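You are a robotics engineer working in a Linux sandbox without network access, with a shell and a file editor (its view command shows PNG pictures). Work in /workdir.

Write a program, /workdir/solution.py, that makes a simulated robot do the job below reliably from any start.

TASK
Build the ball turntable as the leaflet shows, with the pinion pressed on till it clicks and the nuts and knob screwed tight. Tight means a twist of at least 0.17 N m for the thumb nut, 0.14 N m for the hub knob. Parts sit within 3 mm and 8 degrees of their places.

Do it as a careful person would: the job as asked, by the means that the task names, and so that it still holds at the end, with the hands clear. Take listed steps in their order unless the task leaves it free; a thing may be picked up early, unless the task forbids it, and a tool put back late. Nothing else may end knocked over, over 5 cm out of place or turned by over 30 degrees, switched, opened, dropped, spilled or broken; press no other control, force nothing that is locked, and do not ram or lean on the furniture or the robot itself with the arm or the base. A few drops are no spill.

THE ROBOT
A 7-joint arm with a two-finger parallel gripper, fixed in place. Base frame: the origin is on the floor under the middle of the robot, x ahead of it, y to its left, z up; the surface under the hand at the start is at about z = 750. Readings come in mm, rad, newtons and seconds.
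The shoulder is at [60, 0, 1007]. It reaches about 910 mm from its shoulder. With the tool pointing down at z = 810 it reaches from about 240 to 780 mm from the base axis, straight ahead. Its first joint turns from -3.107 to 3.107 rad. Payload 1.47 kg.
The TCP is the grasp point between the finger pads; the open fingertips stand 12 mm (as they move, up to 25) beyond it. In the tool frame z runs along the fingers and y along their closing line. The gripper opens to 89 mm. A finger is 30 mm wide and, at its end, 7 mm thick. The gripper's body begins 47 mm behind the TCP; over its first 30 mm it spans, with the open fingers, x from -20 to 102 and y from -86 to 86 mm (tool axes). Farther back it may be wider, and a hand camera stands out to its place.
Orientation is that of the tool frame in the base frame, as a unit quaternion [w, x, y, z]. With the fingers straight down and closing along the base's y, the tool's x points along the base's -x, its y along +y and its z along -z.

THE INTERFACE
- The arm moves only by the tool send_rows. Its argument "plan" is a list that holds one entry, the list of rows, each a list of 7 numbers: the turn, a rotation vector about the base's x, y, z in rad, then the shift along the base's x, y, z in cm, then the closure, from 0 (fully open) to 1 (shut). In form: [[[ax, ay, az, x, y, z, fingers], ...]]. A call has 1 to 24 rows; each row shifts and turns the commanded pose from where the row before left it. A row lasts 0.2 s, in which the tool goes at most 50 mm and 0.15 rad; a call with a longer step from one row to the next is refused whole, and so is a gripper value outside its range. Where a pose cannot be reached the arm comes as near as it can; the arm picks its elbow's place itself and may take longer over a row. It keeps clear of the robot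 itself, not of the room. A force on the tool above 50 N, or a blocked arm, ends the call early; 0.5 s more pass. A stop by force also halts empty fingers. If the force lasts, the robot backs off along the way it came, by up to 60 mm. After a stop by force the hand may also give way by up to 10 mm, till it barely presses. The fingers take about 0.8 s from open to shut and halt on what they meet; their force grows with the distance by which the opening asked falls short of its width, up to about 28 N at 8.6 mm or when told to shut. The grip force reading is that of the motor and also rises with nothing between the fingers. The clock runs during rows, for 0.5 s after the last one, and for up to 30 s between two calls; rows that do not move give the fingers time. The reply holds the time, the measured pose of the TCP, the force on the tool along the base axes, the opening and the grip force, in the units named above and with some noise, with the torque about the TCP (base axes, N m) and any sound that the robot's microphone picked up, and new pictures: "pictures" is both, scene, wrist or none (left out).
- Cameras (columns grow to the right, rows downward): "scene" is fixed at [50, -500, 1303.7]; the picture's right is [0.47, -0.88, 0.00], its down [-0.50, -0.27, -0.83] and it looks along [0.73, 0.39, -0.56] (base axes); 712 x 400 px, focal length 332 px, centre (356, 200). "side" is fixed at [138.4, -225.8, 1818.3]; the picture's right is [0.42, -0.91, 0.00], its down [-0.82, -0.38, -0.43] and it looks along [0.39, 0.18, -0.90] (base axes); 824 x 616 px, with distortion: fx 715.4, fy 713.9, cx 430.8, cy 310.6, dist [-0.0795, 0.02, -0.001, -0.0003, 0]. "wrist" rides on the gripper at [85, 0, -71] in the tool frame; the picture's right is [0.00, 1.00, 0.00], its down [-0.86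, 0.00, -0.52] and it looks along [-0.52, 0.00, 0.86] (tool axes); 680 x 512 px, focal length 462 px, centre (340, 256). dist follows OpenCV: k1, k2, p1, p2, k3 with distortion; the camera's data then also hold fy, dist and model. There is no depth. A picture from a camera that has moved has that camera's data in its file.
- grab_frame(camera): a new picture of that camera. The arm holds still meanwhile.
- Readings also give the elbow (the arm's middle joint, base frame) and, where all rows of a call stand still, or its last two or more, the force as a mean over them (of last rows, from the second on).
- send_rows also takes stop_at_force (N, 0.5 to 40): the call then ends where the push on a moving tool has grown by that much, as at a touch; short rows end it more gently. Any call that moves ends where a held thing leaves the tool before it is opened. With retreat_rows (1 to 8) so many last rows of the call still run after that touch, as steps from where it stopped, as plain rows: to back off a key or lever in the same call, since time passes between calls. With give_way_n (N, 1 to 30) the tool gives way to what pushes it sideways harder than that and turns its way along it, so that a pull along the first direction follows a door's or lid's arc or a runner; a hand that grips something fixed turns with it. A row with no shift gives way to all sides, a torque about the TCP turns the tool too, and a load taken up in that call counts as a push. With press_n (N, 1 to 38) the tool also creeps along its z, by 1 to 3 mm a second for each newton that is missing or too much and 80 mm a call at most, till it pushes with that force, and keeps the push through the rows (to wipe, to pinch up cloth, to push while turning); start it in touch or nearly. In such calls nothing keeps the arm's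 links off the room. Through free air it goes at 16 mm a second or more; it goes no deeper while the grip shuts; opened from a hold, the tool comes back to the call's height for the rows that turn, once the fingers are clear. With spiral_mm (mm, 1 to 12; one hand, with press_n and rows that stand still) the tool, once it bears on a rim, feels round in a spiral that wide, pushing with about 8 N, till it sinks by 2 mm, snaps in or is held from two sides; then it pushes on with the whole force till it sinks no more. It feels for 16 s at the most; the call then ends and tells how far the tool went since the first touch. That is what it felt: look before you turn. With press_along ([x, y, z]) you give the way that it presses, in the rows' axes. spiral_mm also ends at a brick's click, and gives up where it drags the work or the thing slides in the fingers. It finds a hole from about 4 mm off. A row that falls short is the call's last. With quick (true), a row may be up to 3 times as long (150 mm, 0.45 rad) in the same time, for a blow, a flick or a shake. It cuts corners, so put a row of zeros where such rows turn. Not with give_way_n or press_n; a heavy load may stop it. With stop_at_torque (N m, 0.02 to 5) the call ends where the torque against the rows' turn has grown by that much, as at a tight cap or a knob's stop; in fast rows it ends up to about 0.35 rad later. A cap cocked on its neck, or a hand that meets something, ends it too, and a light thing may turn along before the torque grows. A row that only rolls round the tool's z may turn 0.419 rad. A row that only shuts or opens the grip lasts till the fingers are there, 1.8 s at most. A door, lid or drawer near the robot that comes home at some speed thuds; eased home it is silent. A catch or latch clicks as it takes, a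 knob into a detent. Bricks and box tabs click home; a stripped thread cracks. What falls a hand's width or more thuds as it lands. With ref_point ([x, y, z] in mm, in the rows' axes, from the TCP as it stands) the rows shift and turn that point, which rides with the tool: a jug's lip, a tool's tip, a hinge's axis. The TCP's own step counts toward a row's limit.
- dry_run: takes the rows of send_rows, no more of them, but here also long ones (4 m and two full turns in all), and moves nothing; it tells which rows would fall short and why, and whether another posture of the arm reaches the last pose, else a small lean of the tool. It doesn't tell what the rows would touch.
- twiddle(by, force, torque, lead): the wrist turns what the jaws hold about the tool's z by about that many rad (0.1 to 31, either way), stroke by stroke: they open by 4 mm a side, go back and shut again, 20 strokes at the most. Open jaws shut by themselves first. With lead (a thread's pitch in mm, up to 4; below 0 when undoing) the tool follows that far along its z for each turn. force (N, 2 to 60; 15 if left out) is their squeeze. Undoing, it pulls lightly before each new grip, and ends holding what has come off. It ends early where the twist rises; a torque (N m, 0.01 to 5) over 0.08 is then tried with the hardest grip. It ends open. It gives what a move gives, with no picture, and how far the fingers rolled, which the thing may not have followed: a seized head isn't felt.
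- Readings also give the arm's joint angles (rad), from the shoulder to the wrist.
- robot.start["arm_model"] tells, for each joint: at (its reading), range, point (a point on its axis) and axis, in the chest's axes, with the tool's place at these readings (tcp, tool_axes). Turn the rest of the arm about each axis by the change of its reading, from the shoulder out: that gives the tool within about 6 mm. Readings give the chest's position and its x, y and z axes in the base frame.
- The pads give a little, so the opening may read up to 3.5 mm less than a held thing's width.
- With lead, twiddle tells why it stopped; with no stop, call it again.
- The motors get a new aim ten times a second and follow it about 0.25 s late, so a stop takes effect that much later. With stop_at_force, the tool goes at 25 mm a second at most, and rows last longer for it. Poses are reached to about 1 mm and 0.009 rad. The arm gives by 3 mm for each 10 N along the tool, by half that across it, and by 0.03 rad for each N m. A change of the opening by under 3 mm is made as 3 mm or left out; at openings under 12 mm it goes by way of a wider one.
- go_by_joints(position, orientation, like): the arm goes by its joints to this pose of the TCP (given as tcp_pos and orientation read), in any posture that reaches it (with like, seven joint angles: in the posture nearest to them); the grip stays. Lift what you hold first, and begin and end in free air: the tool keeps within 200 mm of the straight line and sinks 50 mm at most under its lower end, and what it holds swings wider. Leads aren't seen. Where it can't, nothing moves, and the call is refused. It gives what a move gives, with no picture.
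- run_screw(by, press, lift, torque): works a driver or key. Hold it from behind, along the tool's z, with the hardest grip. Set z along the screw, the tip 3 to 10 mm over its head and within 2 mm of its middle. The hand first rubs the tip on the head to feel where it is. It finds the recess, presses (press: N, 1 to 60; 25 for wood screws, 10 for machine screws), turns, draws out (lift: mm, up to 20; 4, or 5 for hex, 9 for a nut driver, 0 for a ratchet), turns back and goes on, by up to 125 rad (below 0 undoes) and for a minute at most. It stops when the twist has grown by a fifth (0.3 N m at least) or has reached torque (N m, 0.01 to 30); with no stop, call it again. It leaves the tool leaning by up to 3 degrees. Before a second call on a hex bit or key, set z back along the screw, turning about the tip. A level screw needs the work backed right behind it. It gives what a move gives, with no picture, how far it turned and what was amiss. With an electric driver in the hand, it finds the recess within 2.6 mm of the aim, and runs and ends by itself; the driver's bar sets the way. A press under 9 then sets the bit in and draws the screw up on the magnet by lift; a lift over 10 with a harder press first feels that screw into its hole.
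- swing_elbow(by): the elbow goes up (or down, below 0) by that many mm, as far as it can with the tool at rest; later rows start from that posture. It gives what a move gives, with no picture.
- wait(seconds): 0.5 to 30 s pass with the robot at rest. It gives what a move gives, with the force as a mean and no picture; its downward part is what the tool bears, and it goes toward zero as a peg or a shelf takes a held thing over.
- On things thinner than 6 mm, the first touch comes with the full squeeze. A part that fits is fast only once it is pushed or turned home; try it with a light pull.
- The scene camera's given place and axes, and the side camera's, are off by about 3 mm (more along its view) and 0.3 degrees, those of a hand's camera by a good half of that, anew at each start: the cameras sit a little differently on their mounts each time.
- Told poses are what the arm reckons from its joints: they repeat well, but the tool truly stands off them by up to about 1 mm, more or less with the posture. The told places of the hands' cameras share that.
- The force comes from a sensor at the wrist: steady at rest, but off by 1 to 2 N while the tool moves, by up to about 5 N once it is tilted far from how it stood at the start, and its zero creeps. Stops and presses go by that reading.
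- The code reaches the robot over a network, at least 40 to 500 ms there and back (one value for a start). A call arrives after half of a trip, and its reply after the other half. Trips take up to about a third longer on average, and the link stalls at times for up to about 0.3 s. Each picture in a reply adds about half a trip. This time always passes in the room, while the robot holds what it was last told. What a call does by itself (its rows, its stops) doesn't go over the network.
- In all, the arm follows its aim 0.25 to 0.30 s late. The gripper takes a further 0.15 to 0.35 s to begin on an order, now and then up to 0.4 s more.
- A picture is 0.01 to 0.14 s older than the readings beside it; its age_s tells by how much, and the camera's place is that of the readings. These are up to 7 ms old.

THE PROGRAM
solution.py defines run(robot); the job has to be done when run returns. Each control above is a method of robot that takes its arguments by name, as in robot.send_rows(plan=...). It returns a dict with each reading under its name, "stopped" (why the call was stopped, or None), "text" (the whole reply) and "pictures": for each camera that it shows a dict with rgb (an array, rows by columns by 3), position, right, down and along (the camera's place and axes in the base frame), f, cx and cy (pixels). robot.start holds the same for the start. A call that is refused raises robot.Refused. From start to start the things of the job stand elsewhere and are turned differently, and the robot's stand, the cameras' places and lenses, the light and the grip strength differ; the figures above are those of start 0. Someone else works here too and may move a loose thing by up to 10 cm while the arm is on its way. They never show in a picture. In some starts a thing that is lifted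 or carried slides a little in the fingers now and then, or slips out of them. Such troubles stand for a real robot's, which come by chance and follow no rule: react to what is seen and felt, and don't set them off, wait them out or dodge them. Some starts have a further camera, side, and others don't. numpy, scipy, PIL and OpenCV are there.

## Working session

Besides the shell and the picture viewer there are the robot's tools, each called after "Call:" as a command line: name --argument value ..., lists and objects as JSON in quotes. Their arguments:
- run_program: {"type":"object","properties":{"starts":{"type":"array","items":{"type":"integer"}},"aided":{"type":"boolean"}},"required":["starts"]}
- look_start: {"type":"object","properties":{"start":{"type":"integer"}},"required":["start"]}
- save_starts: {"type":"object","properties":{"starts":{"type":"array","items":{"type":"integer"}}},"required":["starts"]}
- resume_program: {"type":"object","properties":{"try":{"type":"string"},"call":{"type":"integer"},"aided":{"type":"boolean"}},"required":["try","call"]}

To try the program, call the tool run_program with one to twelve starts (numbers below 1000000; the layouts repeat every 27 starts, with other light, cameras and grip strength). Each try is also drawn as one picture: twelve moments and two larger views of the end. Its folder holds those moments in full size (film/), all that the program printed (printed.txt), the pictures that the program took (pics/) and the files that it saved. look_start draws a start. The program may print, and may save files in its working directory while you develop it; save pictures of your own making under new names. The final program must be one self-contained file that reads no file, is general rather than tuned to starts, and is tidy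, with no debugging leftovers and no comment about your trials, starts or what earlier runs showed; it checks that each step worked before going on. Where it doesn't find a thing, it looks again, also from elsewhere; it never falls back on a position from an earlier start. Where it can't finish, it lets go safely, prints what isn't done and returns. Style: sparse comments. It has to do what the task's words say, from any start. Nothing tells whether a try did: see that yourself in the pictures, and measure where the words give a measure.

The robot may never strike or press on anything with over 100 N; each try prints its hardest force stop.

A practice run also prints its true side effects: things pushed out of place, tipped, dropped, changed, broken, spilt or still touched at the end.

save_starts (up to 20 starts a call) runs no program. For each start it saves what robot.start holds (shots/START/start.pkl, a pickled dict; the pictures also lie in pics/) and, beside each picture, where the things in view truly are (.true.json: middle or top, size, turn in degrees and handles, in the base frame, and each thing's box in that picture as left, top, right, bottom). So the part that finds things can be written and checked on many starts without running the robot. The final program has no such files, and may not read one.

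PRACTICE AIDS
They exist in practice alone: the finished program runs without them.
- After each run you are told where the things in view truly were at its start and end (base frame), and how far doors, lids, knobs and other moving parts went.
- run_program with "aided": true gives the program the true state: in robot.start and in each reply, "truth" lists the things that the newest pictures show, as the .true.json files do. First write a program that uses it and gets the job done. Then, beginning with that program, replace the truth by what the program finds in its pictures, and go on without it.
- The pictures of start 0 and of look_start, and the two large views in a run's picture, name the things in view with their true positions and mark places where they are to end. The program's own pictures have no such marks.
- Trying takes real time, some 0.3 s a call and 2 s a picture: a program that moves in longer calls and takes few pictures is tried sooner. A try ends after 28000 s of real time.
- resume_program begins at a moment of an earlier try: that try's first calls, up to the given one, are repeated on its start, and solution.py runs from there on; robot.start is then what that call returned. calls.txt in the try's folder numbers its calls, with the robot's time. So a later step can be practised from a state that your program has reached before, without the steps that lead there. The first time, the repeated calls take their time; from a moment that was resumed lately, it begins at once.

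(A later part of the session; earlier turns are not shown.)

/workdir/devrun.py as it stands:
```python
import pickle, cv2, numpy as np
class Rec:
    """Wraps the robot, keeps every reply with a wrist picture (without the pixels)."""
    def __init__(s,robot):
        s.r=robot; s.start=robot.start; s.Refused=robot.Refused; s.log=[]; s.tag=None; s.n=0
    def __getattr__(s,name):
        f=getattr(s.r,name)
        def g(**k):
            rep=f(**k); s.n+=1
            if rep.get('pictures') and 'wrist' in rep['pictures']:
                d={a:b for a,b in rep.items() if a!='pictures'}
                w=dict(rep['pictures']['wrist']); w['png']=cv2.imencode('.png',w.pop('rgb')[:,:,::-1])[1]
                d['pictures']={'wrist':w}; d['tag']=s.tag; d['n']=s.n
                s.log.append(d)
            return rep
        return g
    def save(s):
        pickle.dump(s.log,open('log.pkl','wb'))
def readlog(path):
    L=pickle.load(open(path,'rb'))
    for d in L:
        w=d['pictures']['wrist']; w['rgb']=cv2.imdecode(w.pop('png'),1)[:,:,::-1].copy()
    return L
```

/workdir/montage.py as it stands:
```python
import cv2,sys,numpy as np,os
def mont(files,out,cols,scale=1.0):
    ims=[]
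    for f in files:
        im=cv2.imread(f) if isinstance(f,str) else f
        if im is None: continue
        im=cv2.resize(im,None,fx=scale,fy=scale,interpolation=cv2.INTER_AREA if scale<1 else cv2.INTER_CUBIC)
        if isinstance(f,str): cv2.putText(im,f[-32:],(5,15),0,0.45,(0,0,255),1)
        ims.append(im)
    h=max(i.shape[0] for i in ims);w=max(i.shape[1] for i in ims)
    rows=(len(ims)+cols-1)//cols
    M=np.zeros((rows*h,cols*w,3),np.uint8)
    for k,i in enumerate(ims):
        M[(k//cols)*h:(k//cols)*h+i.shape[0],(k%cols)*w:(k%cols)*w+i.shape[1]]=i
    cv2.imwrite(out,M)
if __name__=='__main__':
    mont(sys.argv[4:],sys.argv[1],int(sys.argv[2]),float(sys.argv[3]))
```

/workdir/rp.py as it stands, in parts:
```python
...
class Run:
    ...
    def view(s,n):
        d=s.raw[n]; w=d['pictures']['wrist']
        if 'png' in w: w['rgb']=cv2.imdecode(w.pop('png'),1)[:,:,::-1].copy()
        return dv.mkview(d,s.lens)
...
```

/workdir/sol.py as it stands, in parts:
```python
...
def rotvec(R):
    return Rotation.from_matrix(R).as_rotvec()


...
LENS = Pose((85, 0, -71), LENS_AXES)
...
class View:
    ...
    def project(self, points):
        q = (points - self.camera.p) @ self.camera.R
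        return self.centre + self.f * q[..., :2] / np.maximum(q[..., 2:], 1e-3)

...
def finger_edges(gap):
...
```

Call:
run_program --starts '[100,101,102,103,104,105,106,107,108,109,110,111]'

```text
start 100: the program ran to its end; ended at 1290 s after 380 calls; force stops 0; side effects: none; picture: runs/024_start100/film.png
truly, at the start (base frame, mm): pancake stepper middle [518.0, 422.0, 774.0], turned 146.0 degrees; double gear middle [623.0, 402.0, 765.0], turned -109.0 degrees; ball bearing middle [568.0, 315.0, 767.0], turned -90.0 degrees; big gear middle [658.0, 258.0, 774.0], turned -90.0 degrees; spacer tube middle [685.0, 380.0, 779.0], turned -90.0 degrees; spacer tube middle [685.0, 334.0, 779.0], turned -90.0 degrees; bridge plate middle [538.0, 255.0, 767.0], turned 0.0 degrees; round platter middle [640.0, -112.0, 766.0], turned -90.0 degrees; ball stand middle [722.0, -261.0, 769.0], turned 142.0 degrees; practice ball middle [479.0, 31.0, 776.0], turned 157.0 degrees; ball stand middle [627.0, -232.0, 771.0], turned -90.0 degrees; practice ball middle [414.0, -206.0, 770.0], turned -93.0 degrees; ball stand middle [559.0, -232.0, 771.0], turned -90.0 degrees; practice ball middle [492.0, -212.0, 777.0], turned -90.0 degrees; thumb nut middle [682.0, 130.0, 762.0], turned -90.0 degrees; thumb nut middle [682.0, 75.0, 762.0], turned -90.0 degrees
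truly, at the end (base frame, mm): pancake stepper middle [580.0, 125.0, 786.0], turned -90.0 degrees; double gear middle [581.0, 87.0, 804.0], turned -172.0 degrees; ball bearing middle [580.0, 40.0, 799.0], turned -120.0 degrees; big gear middle [581.0, 40.0, 821.0], turned -120.0 degrees; spacer tube middle [622.0, 87.0, 791.0], turned -92.0 degrees; spacer tube middle [538.0, 87.0, 791.0], turned -135.0 degrees; bridge plate middle [581.0, 86.0, 816.0], turned 0.0 degrees; round platter middle [580.0, 40.0, 850.0], turned 32.0 degrees; ball stand middle [558.0, -1.0, 861.0], turned -125.0 degrees; practice ball middle [556.0, 79.0, 894.0], turned 83.0 degrees; ball stand middle [556.0, 79.0, 861.0], turned -14.0 degrees; practice ball middle [558.0, -1.0, 894.0], turned -92.0 degrees; ball stand middle [627.0, 41.0, 861.0], turned -58.0 degrees; practice ball middle [627.0, 41.0, 894.0], turned -89.0 degrees; thumb nut middle [538.0, 87.0, 825.0], turned -36.0 degrees; thumb nut middle [622.0, 87.0, 825.0], turned -67.0 degrees
The turntable is built.

start 101: the program ran to its end; ended at 1885 s after 400 calls; force stops 0; side effects: none; picture: runs/024_start101/film.png
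truly, at the start (base frame, mm): pancake stepper middle [561.0, 303.0, 771.0], turned 0.0 degrees; double gear middle [667.0, 242.0, 765.0], turned -114.0 degrees; ball bearing middle [618.0, 165.0, 767.0], turned -90.0 degrees; big gear middle [708.0, 108.0, 774.0], turned -90.0 degrees; spacer tube middle [735.0, 230.0, 779.0], turned -90.0 degrees; spacer tube middle [735.0, 184.0, 779.0], turned -90.0 degrees; bridge plate middle [588.0, 105.0, 767.0], turned 0.0 degrees; round platter middle [661.0, -275.0, 766.0], turned 83.0 degrees; ball stand middle [769.0, -380.0, 771.0], turned 100.0 degrees; practice ball middle [518.0, -198.0, 776.0], turned 34.0 degrees; ball stand middle [677.0, -382.0, 771.0], turned -90.0 degrees; practice ball middle [409.0, -326.0, 770.0], turned 179.0 degrees; ball stand middle [609.0, -382.0, 771.0], turned -90.0 degrees; practice ball middle [538.0, -326.0, 776.0], turned 52.0 degrees; thumb nut middle [729.0, -2.0, 762.0], turned -21.0 degrees; thumb nut middle [732.0, -75.0, 762.0], turned -90.0 degrees
truly, at the end (base frame, mm): pancake stepper middle [630.0, -25.0, 786.0], turned -90.0 degrees; double gear middle [630.0, -63.0, 804.0], turned 173.0 degrees; ball bearing middle [630.0, -110.0, 799.0], turned -120.0 degrees; big gear middle [630.0, -110.0, 821.0], turned -120.0 degrees; spacer tube middle [672.0, -63.0, 791.0], turned -51.0 degrees; spacer tube middle [588.0, -63.0, 791.0], turned -159.0 degrees; bridge plate middle [630.0, -63.0, 816.0], turned 0.0 degrees; round platter middle [661.0, -275.0, 766.0], turned 83.0 degrees; ball stand middle [769.0, -380.0, 771.0], turned 100.0 degrees; practice ball middle [518.0, -198.0, 776.0], turned 34.0 degrees; ball stand middle [677.0, -382.0, 771.0], turned -90.0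 degrees; practice ball middle [409.0, -326.0, 770.0], turned 179.0 degrees; ball stand middle [609.0, -382.0, 771.0], turned -90.0 degrees; practice ball middle [538.0, -326.0, 776.0], turned 52.0 degrees; thumb nut middle [588.0, -63.0, 825.0], turned -141.0 degrees; thumb nut middle [662.0, -58.0, 828.0], turned -165.0 degrees
pinion: it slipped out of the fingers
thumb nut: it slipped out of the fingers
thumb nut: it isn't where it was seen
thumb nut: it isn't where it was seen
thumb nut: it is nowhere to be seen
thumb nut: it isn't where it was seen
thumb nut: it is nowhere to be seen
thumb nut: it is nowhere to be seen
thumb nut: it isn't where it was seen
thumb nut: it is nowhere to be seen
thumb nut: it is nowhere to be seen
thumb nut: it is nowhere to be seen
thumb nut: it isn't where it was seen
Stopped at thumb nut: it isn't where it was seen. Not done: thumb nut, platter, knob, ball stand, ball stand, ball stand, ball, ball, ball.

start 102: the program ran to its end; ended at 1243 s after 388 calls; force stops 0; side effects: none; picture: runs/024_start102/film.png
truly, at the start (base frame, mm): pancake stepper middle [493.0, 330.0, 772.0], turned -45.0 degrees; double gear middle [635.0, 396.0, 765.0], turned -62.0 degrees; ball bearing middle [618.0, 315.0, 767.0], turned -90.0 degrees; big gear middle [705.0, 240.0, 774.0], turned 9.0 degrees; spacer tube middle [735.0, 380.0, 779.0], turned -90.0 degrees; spacer tube middle [533.0, 153.0, 779.0], turned -31.0 degrees; bridge plate middle [588.0, 255.0, 767.0], turned 0.0 degrees; round platter middle [690.0, -112.0, 766.0], turned -90.0 degrees; ball stand middle [779.0, -254.0, 769.0], turned -8.0 degrees; practice ball middle [517.0, -47.0, 776.0], turned 64.0 degrees; ball stand middle [677.0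, -232.0, 771.0], turned -90.0 degrees; practice ball middle [435.0, -142.0, 770.0], turned -24.0 degrees; ball stand middle [573.0, -213.0, 771.0], turned 21.0 degrees; practice ball middle [441.0, -281.0, 770.0], turned -115.0 degrees; thumb nut middle [732.0, 114.0, 762.0], turned -66.0 degrees; thumb nut middle [739.0, 57.0, 762.0], turned -85.0 degrees
truly, at the end (base frame, mm): pancake stepper middle [630.0, 124.0, 786.0], turned -90.0 degrees; double gear middle [630.0, 86.0, 804.0], turned -97.0 degrees; ball bearing middle [630.0, 40.0, 799.0], turned -120.0 degrees; big gear middle [630.0, 40.0, 821.0], turned -23.0 degrees; spacer tube middle [672.0, 86.0, 791.0], turned 45.0 degrees; spacer tube middle [588.0, 86.0, 791.0], turned -92.0 degrees; bridge plate middle [630.0, 87.0, 816.0], turned 0.0 degrees; round platter middle [630.0, 40.0, 850.0], turned 30.0 degrees; ball stand middle [608.0, 0.0, 861.0], turned 68.0 degrees; practice ball middle [677.0, 40.0, 894.0], turned 4.0 degrees; ball stand middle [606.0, 81.0, 861.0], turned -30.0 degrees; practice ball middle [608.0, 0.0, 894.0], turned -24.0 degrees; ball stand middle [677.0, 40.0, 861.0], turned 20.0 degrees; practice ball middle [606.0, 81.0, 894.0], turned -55.0 degrees; thumb nut middle [672.0, 86.0, 825.0], turned 6.0 degrees; thumb nut middle [588.0, 87.0, 825.0], turned -47.0 degrees
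The turntable is built.

start 103: the program ran to its end; ended at 1426 s after 455 calls; force stops 0; side effects: none; picture: runs/024_start103/film.png
truly, at the start (base frame, mm): pancake stepper middle [497.0, 323.0, 774.0], turned 177.0 degrees; double gear middle [631.0, 278.0, 765.0], turned -58.0 degrees; ball bearing middle [568.0, 215.0, 767.0], turned -90.0 degrees; big gear middle [658.0, 158.0, 774.0], turned -90.0 degrees; spacer tube middle [685.0, 280.0, 779.0], turned -90.0 degrees; spacer tube middle [685.0, 234.0, 779.0], turned -90.0 degrees; bridge plate middle [538.0, 155.0, 767.0], turned 0.0 degrees; round platter middle [640.0, -212.0, 766.0], turned -90.0 degrees; ball stand middle [700.0, -383.0, 769.0], turned 157.0 degrees; practice ball middle [487.0, -118.0, 776.0], turned 172.0 degrees; ball stand middle [627.0, -332.0, 771.0], turned -90.0 degrees; practice ball middle [465.0, -230.0, 776.0], turned -11.0 degrees; ball stand middle [528.0, -220.0, 771.0], turned -177.0 degrees; practice ball middle [510.0, -334.0, 776.0], turned -17.0 degrees; thumb nut middle [682.0, 30.0, 762.0], turned -90.0 degrees; thumb nut middle [682.0, -25.0, 762.0], turned -90.0 degrees
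truly, at the end (base frame, mm): pancake stepper middle [580.0, 25.0, 786.0], turned -90.0 degrees; double gear middle [580.0, -14.0, 804.0], turned -127.0 degrees; ball bearing middle [580.0, -60.0, 799.0], turned -105.0 degrees; big gear middle [580.0, -60.0, 821.0], turned -105.0 degrees; spacer tube middle [622.0, -13.0, 791.0], turned -158.0 degrees; spacer tube middle [538.0, -14.0, 791.0], turned -97.0 degrees; bridge plate middle [580.0, -14.0, 816.0], turned 0.0 degrees; round platter middle [580.0, -60.0, 850.0], turned -89.0 degrees; ball stand middle [558.0, -101.0, 861.0], turned -68.0 degrees; practice ball middle [556.0, -20.0, 894.0], turned 68.0 degrees; ball stand middle [556.0, -20.0, 861.0], turned -14.0 degrees; practice ball middle [558.0, -101.0, 894.0], turned -10.0 degrees; ball stand middle [627.0, -58.0, 861.0], turned 125.0 degrees; practice ball middle [627.0, -58.0, 894.0], turned -17.0 degrees; thumb nut middle [538.0, -14.0, 825.0], turned -34.0 degrees; thumb nut middle [622.0, -13.0, 825.0], turned 85.0 degrees
platter: it slipped out of the fingers
platter: it doesn't sit right
platter: it doesn't sit right
ball stand: it isn't where it was seen
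The turntable is built.

start 104: the program ran to its end; ended at 1402 s after 390 calls; force stops 0; side effects: none; picture: runs/024_start104/film.png
truly, at the start (base frame, mm): pancake stepper middle [384.0, 241.0, 768.0], turned -123.0 degrees; double gear middle [603.0, 412.0, 765.0], turned -72.0 degrees; ball bearing middle [568.0, 315.0, 767.0], turned -90.0 degrees; big gear middle [658.0, 258.0, 774.0], turned -90.0 degrees; spacer tube middle [677.0, 372.0, 779.0], turned -72.0 degrees; spacer tube middle [685.0, 334.0, 779.0], turned -90.0 degrees; bridge plate middle [538.0, 255.0, 767.0], turned 0.0 degrees; round platter middle [640.0, -112.0, 766.0], turned -90.0 degrees; ball stand middle [719.0, -249.0, 771.0], turned 4.0 degrees; practice ball middle [515.0, -83.0, 776.0], turned 69.0 degrees; ball stand middle [627.0, -232.0, 771.0], turned -90.0 degrees; practice ball middle [433.0, -286.0, 770.0], turned 4.0 degrees; ball stand middle [559.0, -232.0, 771.0], turned -90.0 degrees; practice ball middle [405.0, -154.0, 770.0], turned -25.0 degrees; thumb nut middle [687.0, 183.0, 762.0], turned 29.0 degrees; thumb nut middle [682.0, 75.0, 762.0], turned -90.0 degrees
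truly, at the end (base frame, mm): pancake stepper middle [581.0, 125.0, 786.0], turned -90.0 degrees; double gear middle [581.0, 87.0, 804.0], turned -105.0 degrees; ball bearing middle [580.0, 40.0, 799.0], turned -120.0 degrees; big gear middle [580.0, 40.0, 821.0], turned -120.0 degrees; spacer tube middle [539.0, 87.0, 791.0], turned -156.0 degrees; spacer tube middle [622.0, 87.0, 791.0], turned 90.0 degrees; bridge plate middle [581.0, 86.0, 816.0], turned 0.0 degrees; round platter middle [580.0, 40.0, 850.0], turned 30.0 degrees; ball stand middle [558.0, 1.0, 861.0], turned 93.0 degrees; practice ball middle [627.0, 40.0, 894.0], turned -156.0 degrees; ball stand middle [557.0, 81.0, 861.0], turned -30.0 degrees; practice ball middle [557.0, 81.0, 894.0], turned 19.0 degrees; ball stand middle [627.0, 40.0, 861.0], turned -90.0 degrees; practice ball middle [558.0, 1.0, 894.0], turned -25.0 degrees; thumb nut middle [622.0, 87.0, 825.0], turned 67.0 degrees; thumb nut middle [538.0, 87.0, 825.0], turned 113.0 degrees
The turntable is built.

start 105: the program ran to its end; ended at 1897 s after 433 calls; force stops 0; side effects: none; picture: runs/024_start105/film.png
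truly, at the start (base frame, mm): pancake stepper middle [473.0, 253.0, 772.0], turned 34.0 degrees; double gear middle [602.0, 175.0, 765.0], turned -90.0 degrees; ball bearing middle [568.0, 115.0, 767.0], turned -90.0 degrees; big gear middle [658.0, 58.0, 774.0], turned -90.0 degrees; spacer tube middle [685.0, 180.0, 779.0], turned -90.0 degrees; spacer tube middle [685.0, 134.0, 779.0], turned -90.0 degrees; bridge plate middle [538.0, 55.0, 767.0], turned 0.0 degrees; round platter middle [640.0, -312.0, 766.0], turned -90.0 degrees; ball stand middle [705.0, -450.0, 771.0], turned 90.0 degrees; practice ball middle [459.0, -63.0, 776.0], turned -165.0 degrees; ball stand middle [526.0, -365.0, 771.0], turned -174.0 degrees; practice ball middle [411.0, -436.0, 770.0], turned -148.0 degrees; ball stand middle [568.0, -431.0, 771.0], turned 57.0 degrees; practice ball middle [567.0, -510.0, 770.0], turned 83.0 degrees; thumb nut middle [682.0, -70.0, 762.0], turned -90.0 degrees; thumb nut middle [682.0, -125.0, 762.0], turned -90.0 degrees
truly, at the end (base frame, mm): pancake stepper middle [580.0, -76.0, 786.0], turned -90.0 degrees; double gear middle [581.0, -114.0, 804.0], turned -130.0 degrees; ball bearing middle [580.0, -160.0, 799.0], turned -105.0 degrees; big gear middle [581.0, -160.0, 821.0], turned -94.0 degrees; spacer tube middle [622.0, -113.0, 791.0], turned -143.0 degrees; spacer tube middle [538.0, -114.0, 791.0], turned -141.0 degrees; bridge plate middle [541.0, 60.0, 767.0], turned 3.0 degrees; round platter middle [640.0, -312.0, 766.0], turned -90.0 degrees; ball stand middle [705.0, -450.0, 771.0], turned 90.0 degrees; practice ball middle [459.0, -63.0, 776.0], turned -165.0 degrees; ball stand middle [526.0, -365.0, 771.0], turned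 -174.0 degrees; practice ball middle [411.0, -436.0, 770.0], turned -148.0 degrees; ball stand middle [568.0, -431.0, 771.0], turned 57.0 degrees; practice ball middle [567.0, -510.0, 770.0], turned 83.0 degrees; thumb nut middle [682.0, -70.0, 762.0], turned -90.0 degrees; thumb nut middle [682.0, -125.0, 762.0], turned -90.0 degrees
motor: it isn't where it was seen
motor: it doesn't sit right
double gear: it doesn't sit right
pinion: it isn't where it was seen
No click was heard from the pinion, though it was pressed hard.
spacer tube: it doesn't sit right
spacer tube: it doesn't sit right
spacer tube: it isn't where it was seen
bridge: it isn't where it was seen
bridge: the fingers missed it
bridge: the fingers missed it
bridge: it isn't where it was seen
bridge: it isn't where it was seen
bridge: it isn't where it was seen
bridge: it isn't where it was seen
bridge: it isn't where it was seen
bridge: it isn't where it was seen
bridge: the fingers missed it
bridge: it isn't where it was seen
bridge: it isn't where it was seen
Stopped at bridge: it isn't where it was seen. Not done: bridge, thumb nut, thumb nut, platter, knob, ball stand, ball stand, ball stand, ball, ball, ball.

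start 106: the program ran to its end; ended at 1317 s after 395 calls; force stops 0; side effects: none; picture: runs/024_start106/film.png
truly, at the start (base frame, mm): pancake stepper middle [341.0, 107.0, 768.0], turned -72.0 degrees; double gear middle [553.0, 233.0, 765.0], turned -148.0 degrees; ball bearing middle [568.0, 165.0, 767.0], turned -90.0 degrees; big gear middle [658.0, 108.0, 774.0], turned -90.0 degrees; spacer tube middle [685.0, 230.0, 779.0], turned -90.0 degrees; spacer tube middle [685.0, 184.0, 779.0], turned -90.0 degrees; bridge plate middle [538.0, 105.0, 767.0], turned 0.0 degrees; round platter middle [640.0, -262.0, 766.0], turned -90.0 degrees; ball stand middle [705.0, -368.0, 771.0], turned -39.0 degrees; practice ball middle [464.0, -29.0, 776.0], turned -18.0 degrees; ball stand middle [523.0, -256.0, 771.0], turned 83.0 degrees; practice ball middle [346.0, -319.0, 770.0], turned -42.0 degrees; ball stand middle [559.0, -382.0, 771.0], turned -90.0 degrees; practice ball middle [394.0, -400.0, 770.0], turned 54.0 degrees; thumb nut middle [682.0, -20.0, 762.0], turned -90.0 degrees; thumb nut middle [682.0, -75.0, 762.0], turned -90.0 degrees
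truly, at the end (base frame, mm): pancake stepper middle [580.0, -25.0, 786.0], turned -90.0 degrees; double gear middle [580.0, -64.0, 804.0], turned -158.0 degrees; ball bearing middle [580.0, -110.0, 799.0], turned -120.0 degrees; big gear middle [580.0, -110.0, 821.0], turned -120.0 degrees; spacer tube middle [538.0, -63.0, 791.0], turned -101.0 degrees; spacer tube middle [622.0, -64.0, 791.0], turned -154.0 degrees; bridge plate middle [580.0, -63.0, 816.0], turned 0.0 degrees; round platter middle [580.0, -110.0, 850.0], turned 29.0 degrees; ball stand middle [558.0, -70.0, 861.0], turned -39.0 degrees; practice ball middle [626.0, -111.0, 894.0], turned -108.0 degrees; ball stand middle [626.0, -111.0, 861.0], turned 150.0 degrees; practice ball middle [557.0, -149.0, 894.0], turned -12.0 degrees; ball stand middle [557.0, -149.0, 861.0], turned 74.0 degrees; practice ball middle [558.0, -70.0, 894.0], turned 114.0 degrees; thumb nut middle [538.0, -63.0, 825.0], turned -40.0 degrees; thumb nut middle [622.0, -63.0, 825.0], turned -66.0 degrees
base: it is nowhere to be seen
ball stand: it isn't where it was seen
The turntable is built.

start 107: the program ran to its end; ended at 272 s after 122 calls; force stops 0; side effects: none; picture: runs/024_start107/film.png
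truly, at the start (base frame, mm): pancake stepper middle [471.0, 407.0, 774.0], turned -116.0 degrees; double gear middle [566.0, 414.0, 765.0], turned 165.0 degrees; ball bearing middle [568.0, 315.0, 767.0], turned -90.0 degrees; big gear middle [658.0, 258.0, 774.0], turned -90.0 degrees; spacer tube middle [685.0, 380.0, 779.0], turned -90.0 degrees; spacer tube middle [685.0, 334.0, 779.0], turned -90.0 degrees; bridge plate middle [538.0, 255.0, 767.0], turned 0.0 degrees; round platter middle [640.0, -112.0, 766.0], turned -90.0 degrees; ball stand middle [708.0, -275.0, 769.0], turned -133.0 degrees; practice ball middle [480.0, 28.0, 776.0], turned -43.0 degrees; ball stand middle [620.0, -253.0, 771.0], turned 117.0 degrees; practice ball middle [325.0, -122.0, 770.0], turned 9.0 degrees; ball stand middle [528.0, -187.0, 771.0], turned -170.0 degrees; practice ball middle [465.0, -248.0, 776.0], turned -37.0 degrees; thumb nut middle [684.0, 187.0, 762.0], turned 69.0 degrees; thumb nut middle [682.0, 75.0, 762.0], turned -90.0 degrees
truly, at the end (base frame, mm): pancake stepper middle [581.0, 125.0, 786.0], turned -90.0 degrees; double gear middle [580.0, 86.0, 804.0], turned 157.0 degrees; ball bearing middle [580.0, 40.0, 799.0], turned -120.0 degrees; big gear middle [580.0, 40.0, 821.0], turned -120.0 degrees; spacer tube middle [685.0, 380.0, 779.0], turned -90.0 degrees; spacer tube middle [538.0, 86.0, 791.0], turned -157.0 degrees; bridge plate middle [538.0, 255.0, 767.0], turned 0.0 degrees; round platter middle [640.0, -112.0, 766.0], turned -90.0 degrees; ball stand middle [708.0, -275.0, 769.0], turned -133.0 degrees; practice ball middle [480.0, 28.0, 776.0], turned -43.0 degrees; ball stand middle [620.0, -253.0, 771.0], turned 117.0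 degrees; practice ball middle [325.0, -122.0, 770.0], turned 9.0 degrees; ball stand middle [528.0, -187.0, 771.0], turned -170.0 degrees; practice ball middle [465.0, -248.0, 776.0], turned -37.0 degrees; thumb nut middle [684.0, 187.0, 762.0], turned 69.0 degrees; thumb nut middle [682.0, 75.0, 762.0], turned -90.0 degrees
Stopped at it found no way there; nothing moved. Not done: spacer tube, bridge, thumb nut, thumb nut, platter, knob, ball stand, ball stand, ball stand, ball, ball, ball.

start 108: the program ran to its end; ended at 1227 s after 381 calls; force stops 0; side effects: none; picture: runs/024_start108/film.png
truly, at the start (base frame, mm): pancake stepper middle [395.0, 332.0, 768.0], turned 64.0 degrees; double gear middle [556.0, 279.0, 765.0], turned -17.0 degrees; ball bearing middle [568.0, 215.0, 767.0], turned -90.0 degrees; big gear middle [658.0, 158.0, 774.0], turned -90.0 degrees; spacer tube middle [685.0, 280.0, 779.0], turned -90.0 degrees; spacer tube middle [501.0, 77.0, 779.0], turned 43.0 degrees; bridge plate middle [538.0, 155.0, 767.0], turned 0.0 degrees; round platter middle [640.0, -212.0, 766.0], turned -90.0 degrees; ball stand middle [695.0, -332.0, 771.0], turned -90.0 degrees; practice ball middle [459.0, -102.0, 776.0], turned -44.0 degrees; ball stand middle [611.0, -339.0, 771.0], turned 176.0 degrees; practice ball middle [409.0, -408.0, 770.0], turned 13.0 degrees; ball stand middle [550.0, -346.0, 771.0], turned -36.0 degrees; practice ball middle [502.0, -275.0, 776.0], turned -154.0 degrees; thumb nut middle [682.0, 30.0, 762.0], turned -90.0 degrees; thumb nut middle [682.0, -25.0, 762.0], turned -90.0 degrees
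truly, at the end (base frame, mm): pancake stepper middle [581.0, 25.0, 786.0], turned -90.0 degrees; double gear middle [580.0, -14.0, 804.0], turned -38.0 degrees; ball bearing middle [580.0, -60.0, 799.0], turned -120.0 degrees; big gear middle [580.0, -59.0, 821.0], turned -120.0 degrees; spacer tube middle [622.0, -13.0, 791.0], turned -25.0 degrees; spacer tube middle [538.0, -13.0, 791.0], turned -21.0 degrees; bridge plate middle [581.0, -13.0, 816.0], turned 0.0 degrees; round platter middle [580.0, -60.0, 850.0], turned 32.0 degrees; ball stand middle [556.0, -21.0, 861.0], turned -148.0 degrees; practice ball middle [556.0, -21.0, 894.0], turned -148.0 degrees; ball stand middle [626.0, -58.0, 861.0], turned -137.0 degrees; practice ball middle [559.0, -99.0, 894.0], turned -30.0 degrees; ball stand middle [559.0, -99.0, 861.0], turned 117.0 degrees; practice ball middle [626.0, -58.0, 894.0], turned 178.0 degrees; thumb nut middle [622.0, -13.0, 825.0], turned -36.0 degrees; thumb nut middle [538.0, -13.0, 825.0], turned -67.0 degrees
The turntable is built.

start 109: the program ran to its end; ended at 1296 s after 409 calls; force stops 0; side effects: none; picture: runs/024_start109/film.png
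truly, at the start (base frame, mm): pancake stepper middle [443.0, 189.0, 772.0], turned 13.0 degrees; double gear middle [639.0, 204.0, 765.0], turned -89.0 degrees; ball bearing middle [568.0, 115.0, 767.0], turned -90.0 degrees; big gear middle [658.0, 58.0, 774.0], turned -90.0 degrees; spacer tube middle [685.0, 180.0, 779.0], turned -90.0 degrees; spacer tube middle [685.0, 134.0, 779.0], turned -90.0 degrees; bridge plate middle [538.0, 55.0, 767.0], turned 0.0 degrees; round platter middle [640.0, -312.0, 766.0], turned -90.0 degrees; ball stand middle [704.0, -468.0, 771.0], turned 73.0 degrees; practice ball middle [470.0, -293.0, 776.0], turned 56.0 degrees; ball stand middle [627.0, -432.0, 771.0], turned -90.0 degrees; practice ball middle [415.0, -423.0, 770.0], turned -165.0 degrees; ball stand middle [559.0, -432.0, 771.0], turned -90.0 degrees; practice ball middle [487.0, -438.0, 776.0], turned -15.0 degrees; thumb nut middle [682.0, -70.0, 762.0], turned -90.0 degrees; thumb nut middle [682.0, -125.0, 762.0], turned -90.0 degrees
truly, at the end (base frame, mm): pancake stepper middle [581.0, -76.0, 786.0], turned -90.0 degrees; double gear middle [580.0, -114.0, 804.0], turned -30.0 degrees; big gear middle [580.0, -160.0, 821.0], turned -120.0 degrees; spacer tube middle [622.0, -113.0, 791.0], turned 36.0 degrees; spacer tube middle [538.0, -114.0, 791.0], turned -157.0 degrees; bridge plate middle [581.0, -114.0, 816.0], turned 0.0 degrees; round platter middle [580.0, -160.0, 850.0], turned 150.0 degrees; ball stand middle [557.0, -200.0, 861.0], turned 164.0 degrees; practice ball middle [626.0, -161.0, 894.0], turned 100.0 degrees; ball stand middle [626.0, -161.0, 861.0], turned 12.0 degrees; practice ball middle [557.0, -200.0, 894.0], turned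 -135.0 degrees; ball stand middle [557.0, -120.0, 861.0], turned -31.0 degrees; practice ball middle [557.0, -120.0, 894.0], turned 60.0 degrees; thumb nut middle [538.0, -114.0, 825.0], turned 174.0 degrees; thumb nut middle [622.0, -114.0, 825.0], turned -66.0 degrees; brass pinion middle [581.0, -79.0, 800.0], turned -129.0 degrees
platter: it doesn't sit right
The turntable is built.

start 110: the program ran to its end; ended at 1495 s after 407 calls; force stops 0; side effects: none; picture: runs/024_start110/film.png
truly, at the start (base frame, mm): pancake stepper middle [484.0, 338.0, 773.0], turned -148.0 degrees; double gear middle [602.0, 275.0, 765.0], turned -90.0 degrees; ball bearing middle [568.0, 215.0, 767.0], turned -90.0 degrees; big gear middle [658.0, 138.0, 774.0], turned -22.0 degrees; spacer tube middle [685.0, 280.0, 779.0], turned -90.0 degrees; spacer tube middle [677.0, 244.0, 779.0], turned -141.0 degrees; bridge plate middle [538.0, 155.0, 767.0], turned 0.0 degrees; round platter middle [675.0, -226.0, 766.0], turned -93.0 degrees; ball stand middle [737.0, -378.0, 768.0], turned 17.0 degrees; practice ball middle [492.0, -170.0, 777.0], turned -90.0 degrees; ball stand middle [627.0, -332.0, 771.0], turned -90.0 degrees; practice ball middle [377.0, -366.0, 770.0], turned -92.0 degrees; ball stand middle [559.0, -332.0, 771.0], turned -90.0 degrees; practice ball middle [345.0, -275.0, 770.0], turned -104.0 degrees; thumb nut middle [682.0, 30.0, 762.0], turned -90.0 degrees; thumb nut middle [682.0, -25.0, 762.0], turned -90.0 degrees
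truly, at the end (base frame, mm): pancake stepper middle [580.0, 25.0, 786.0], turned -90.0 degrees; double gear middle [580.0, -13.0, 804.0], turned -135.0 degrees; ball bearing middle [580.0, -60.0, 799.0], turned 59.0 degrees; big gear middle [580.0, -60.0, 821.0], turned -53.0 degrees; spacer tube middle [538.0, -14.0, 791.0], turned -96.0 degrees; spacer tube middle [622.0, -14.0, 791.0], turned 158.0 degrees; bridge plate middle [581.0, -14.0, 816.0], turned 0.0 degrees; round platter middle [580.0, -60.0, 850.0], turned 30.0 degrees; ball stand middle [557.0, -100.0, 861.0], turned 105.0 degrees; practice ball middle [626.0, -60.0, 894.0], turned -29.0 degrees; ball stand middle [626.0, -60.0, 861.0], turned -45.0 degrees; practice ball middle [557.0, -100.0, 894.0], turned -62.0 degrees; ball stand middle [556.0, -20.0, 861.0], turned -86.0 degrees; practice ball middle [556.0, -20.0, 894.0], turned -44.0 degrees; thumb nut middle [622.0, -14.0, 825.0], turned -35.0 degrees; thumb nut middle [538.0, -14.0, 825.0], turned -65.0 degrees
bearing: it slipped out of the fingers
ball stand: it slipped out of the fingers
The turntable is built.

start 111: the program ran to its end; ended at 1990 s after 552 calls; force stops 0; side effects: none; picture: runs/024_start111/film.png
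truly, at the start (base frame, mm): pancake stepper middle [466.0, 514.0, 774.0], turned -167.0 degrees; double gear middle [612.0, 507.0, 765.0], turned -139.0 degrees; ball bearing middle [568.0, 415.0, 767.0], turned -90.0 degrees; big gear middle [658.0, 358.0, 774.0], turned -90.0 degrees; spacer tube middle [518.0, 294.0, 779.0], turned 76.0 degrees; spacer tube middle [487.0, 313.0, 779.0], turned -131.0 degrees; bridge plate middle [538.0, 355.0, 767.0], turned 0.0 degrees; round platter middle [640.0, -12.0, 766.0], turned -90.0 degrees; ball stand middle [741.0, -117.0, 768.0], turned 25.0 degrees; practice ball middle [492.0, 30.0, 777.0], turned -90.0 degrees; ball stand middle [530.0, -69.0, 771.0], turned -91.0 degrees; practice ball middle [361.0, -53.0, 770.0], turned 36.0 degrees; ball stand middle [559.0, -132.0, 771.0], turned -90.0 degrees; practice ball middle [395.0, -158.0, 770.0], turned 133.0 degrees; thumb nut middle [689.0, 252.0, 762.0], turned -10.0 degrees; thumb nut middle [682.0, 175.0, 762.0], turned -90.0 degrees
truly, at the end (base frame, mm): pancake stepper middle [580.0, 224.0, 786.0], turned -90.0 degrees; double gear middle [580.0, 187.0, 804.0], turned 124.0 degrees; ball bearing middle [580.0, 140.0, 799.0], turned -119.0 degrees; big gear middle [580.0, 140.0, 821.0], turned -115.0 degrees; spacer tube middle [622.0, 186.0, 791.0], turned 108.0 degrees; spacer tube middle [538.0, 186.0, 791.0], turned 154.0 degrees; bridge plate middle [580.0, 186.0, 816.0], turned 0.0 degrees; round platter middle [580.0, 140.0, 850.0], turned 31.0 degrees; ball stand middle [557.0, 101.0, 861.0], turned -130.0 degrees; practice ball middle [627.0, 141.0, 894.0], turned -179.0 degrees; ball stand middle [627.0, 141.0, 861.0], turned -2.0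 degrees; practice ball middle [557.0, 180.0, 894.0], turned 66.0 degrees; ball stand middle [557.0, 180.0, 861.0], turned -46.0 degrees; practice ball middle [557.0, 101.0, 894.0], turned 133.0 degrees; thumb nut middle [538.0, 186.0, 825.0], turned -127.0 degrees; thumb nut middle [622.0, 186.0, 825.0], turned -81.0 degrees
double gear: it slipped out of the fingers
thumb nut: it slipped out of the fingers
thumb nut: it doesn't meet its thread
thumb nut: it isn't where it was seen
thumb nut: it isn't where it was seen
thumb nut: it slipped out of the fingers
thumb nut: it isn't where it was seen
The turntable is built.
```

```bash
cd /workdir; tail -8 runs/024_start107/log.txt | cut -c1-220; echo; grep -v "^  #" runs/024_start105/log.txt | head -60 | cut -c1-150; python3 - <<'EOF'
from rp import *
for s in range(100,112):
    r=Run('024',s); print(s,(r.lens.p-LENS.p),np.degrees(rotvec(r.lens.R@LENS.R.T)), r.view(min(r.raw)).f)
EOF
```

```text
  #117  3   t=264 [528.1  86.5 836.8] F [-0.2  0.8 -0.8] gap 20.5  
  #118  3  pic t=265 [528.3  86.4 864.4] F [ 0.   0.6 -0.6] gap 20.5  
  #119  15  pic t=269 [511.6 130.  857.9] F [ 0.1  1.  -1. ] gap 88.3  
    at_seat spacer tube [ 0.3 -0.  -0. ] [537.9  86.2 767.7] t[-0.1 -0. ] y-0.1 m 0.60
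DONE spacer tube t=269 cpu=54
== spacer tube
  #120  8   t=271 [ 511.4  129.7 1049.8] F [ 0.   0.6 -1. ] gap 88.3  
  #122  1   t=272 [ 511.3  130.  1050. ] F [ 0.   0.9 -1.1] gap 88.3  

== base
LIST earing [569 116 772] t0 m0.79; bridge [540  56 776] t0 m0.78; mb nut [683 -68 769] t0 m0.78; ball [461 -62 783] t0 m0.77; mb nut [ 683 -122  770]
DONE base t=24 cpu=23
== bearing
    meas bearing [570.  116.  768.2] t[-0.  0.] y-0.0 tilt 0.00 m 0.80
    plan [570.  116.  796.5] t[-0.  0.] y-105.0 INV 39.8 
    meas bearing [570.3 116.1 765.5] t[-0. -0.] y-0.1 tilt 0.00 m 0.76
    plan [570.3 116.2 793.7] t[-0. -0.] y-105.1 INV 39.8 
    hold [-0.1  0.2 28.1] sup 0.34 n 134 world [571.2 115.9 790.8] t[-0. -0.] y0.1
    hold [-0.   0.3 28.1] sup 0.35 n 133 world [ 582.7 -157.   879.8] t[ 0.1 -0.1] y-14.9
    follow base [ 583.  -111.6  771.5] t[-0.1  0.1] y0.2 sup 0.88 n 594
    lined up, height 72.9 drop 0 tool [ 583.3 -157.8  900.5] t[-0.1 -0.1] y-120.0 INV
    hold [ 0.   0.4 28.2] sup 0.38 n 133 world [ 583.7 -157.9  867.6] t[ 0.4 -0.2] y-14.9
    height 68.1
    hold [-0.1  0.5 28.2] sup 0.38 n 132 world [ 581.4 -159.2  796.9] t[-0.4 -0.3] y-15.0
    height -2.6
    at_seat bearing [-0.2 -0.9 -0.7] [ 583.  -159.   798.8] t[-1.7  0.7] y0.2 m 0.62
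DONE bearing t=90 cpu=31
== motor
    meas motor [477.8 256.4 756.3] t[-0.  0.] y124.6 tilt 0.00 m 0.67
    plan [473.9 253.6 796.7] t[ 6.5 -9.4] y-145.4 INV 59.9 
    MISS motor [477.9 256.4 755.6] t[-0.  0.] y124.7 tilt 0.00 m 0.35
TROUBLE in approach it isn't where it was seen
LIST bridge [539  57 774] t0 m0.76; ball [460 -61 783] t0 m0.76; mb nut [682 -67 769] t0 m0.74; mb nut [ 682 -122  769] t0 m0.73; ball [ 569 -508  775
    meas motor [477.6 254.1 758.1] t[-6.6  0.9] y124.7 tilt 0.12 m 0.68
    plan [474.3 256.  798.6] t[-0.1 -8.5] y-144.8 INV 59.9 
    meas motor [478.4 252.8 756.8] t[-8.   0.5] y124.7 tilt 0.14 m 0.42
    plan [474.8 255.7 797.2] t[-1.4 -8.9] y-144.7 INV 59.9 
    hold [-2.7 -0.2 39.8] sup 0.48 n 193 world [478.1 253.8 782.1] t[-8.  0.] y125.7
    hold [-2.4 -0.5 39.7] sup 0.45 n 192 world [581.9 -76.7 789.2] t[-0.2 -0.1] y-0.0
    follow base [ 582.9 -112.3  771.6] t[-0.1  0.1] y0.3 sup 0.29 n 347
    lined up, height 9.6 drop 0 tool [581.9 -72.  820.6] t[-10.7  -0. ] y90.2 INV
    hold [-2.3 -0.6 39.5] sup 0.51 n 191 world [582.  -76.5 779.3] t[0.2 0.2] y0.4
    height 7.8
    hold [-2.1 -0.6 39.4] sup 0.45 n 191 world [580.  -80.9 772.8] t[-0.5 -0.1] y0.8
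    height 1.3
    at_seat motor [-0.2  0.7 -2.1] [582.7 -76.4 769.5] t[-0.  0.] y74.2 m 0.15
    at_seat motor [-1.  -3.  -1.5] [581.8 -80.1 770.1] t[-2.6  1.7] y0.7 m 0.38
TROUBLE in fit_part it doesn't sit right
    at_seat motor [-0.3  0.7  0.9] [582.5 -76.4 772.5] t[-0.  0.] y0.4 m 0.42
DONE motor t=206 cpu=79
== double gear
    meas double gear [603.8 176.1 761.2] t[-0.  0.] y0.3 tilt 0.00 m 0.75
    plan [603.8 176.1 794.1] t[-0.  0.] y-89.7 INV 38 
    meas double gear [603.9 176.5 757.8] t[-0.1  0. ] y0.3 tilt 0.00 m 0.68
    plan [603.9 176.6 790.8] t[-0.1  0. ] y-89.7 INV 38 
    hold [ 0.5 -0.2 32.9] sup 0.33 n 120 world [603.1 177.4 783. ] t[-0.2  0.3] y0.5
    hold [ 0.4  0.1 32.8] sup 0.27 n 118 world [ 582.6 -112.   832.8] t[-0.2  0.5] y-29.2
    follow base [ 583.3 -111.7  771.6] t[-0.2  0.1] y0.2 sup 0.93 n 318
    lined up, height 26.6 drop 0 tool [ 583.6 -112.1  858.5] t[0.1 0.3] y-119.6 INV
    hold [ 0.4 -0.  32.7] sup 0.34 n 118 world [ 583.6 -111.5  821.9] t[-0.4  0.6] y-29.0
    height 22.7
    hold [ 0.2  0.1 32.8] sup 0.29 n 117 world [ 580.9 -112.2  796.7] t[-0.9  0.3] y-29.9
    height -2.4
    at_seat double gear [-0.8 -1.7 -3. ] [ 582.5 -113.3  795.9] t[-2.   1.4] y5.1 m 0.49
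    at_seat double gear [-0.3 -1.6  8.8] [ 583.  -113.2  807.7] t[ 0. -0.] y2.5 m 0.14
TROUBLE in fit_part it doesn't sit right
    at_seat double gear [ 0.  -0.1  0. ] [ 583.3 -111.7  799. ] t[-0.  0.] y5.3 m 0.27
DONE double gear t=274 cpu=82
== pinion
100 [ 0.44  1.08 -1.  ] [-0. -0. -0.] 461.9
101 [-0.36  0.31 -0.89] [ 0.07 -0.01 -0.07] 461.9
102 [ 1.95 -0.3  -0.79] [ 0.03  0.01 -0.02] 461.9
103 [-1.18 -0.69  2.88] [0.02 0.02 0.  ] 461.9
104 [ 3.36 -0.79 -4.32] [ 0.07 -0.01 -0.04] 461.9
105 [ 0.3  -0.08 -0.53] [ 0.   -0.01  0.01] 461.9
106 [0.49 1.58 1.01] [-0.05  0.01  0.03] 461.9
107 [ 1.09 -0.14  1.34] [ 0.04  0.03 -0.03] 461.9
108 [-0.65 -0.21  2.58] [-0.08  0.02  0.09] 461.9
109 [-1.31  0.75  0.82] [ 0.07 -0.   -0.07] 461.9
110 [-3.28  0.68  3.65] [-0.01  0.01 -0.01] 461.9
111 [ 0.51 -1.36  1.29] [ 0.06  0.01 -0.03] 461.9
```

```bash
cd /workdir && cat > v.py <<'EOF'
from rp import *
ims=[]
for s in (105,104):
    r=Run('024',s); ns=sorted(r.raw)[:5]; vs=[r.view(n) for n in ns]
    print(s,[ (v.gap,v.f,v.centre) for v in vs[:1]])
    for v in vs[1:3]:
        sh=finger_edges(v.gap); uv=v.project(v.tool(sh.points))
        im=cv2.resize(v.raw[:,:,::-1],None,fx=3,fy=3,interpolation=cv2.INTER_CUBIC)
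        im=np.uint8(255*(im/255.)**0.6)
        for u in (uv+0.5)*3-0.5: cv2.circle(im,(int(u[0]),int(u[1])),1,(255,0,255),-1)
        ims+=[cv2.resize(im[930:1536,0:600],(400,404)),cv2.resize(im[930:1536,1440:2040],(400,404))]
mont(ims,'pics/x.png',4)
EOF
python3 v.py
```

```text
105 [(88.9, 461.9, array([339.5, 255.5]))]
104 [(88.8, 461.9, array([339.5, 255.5]))]
```

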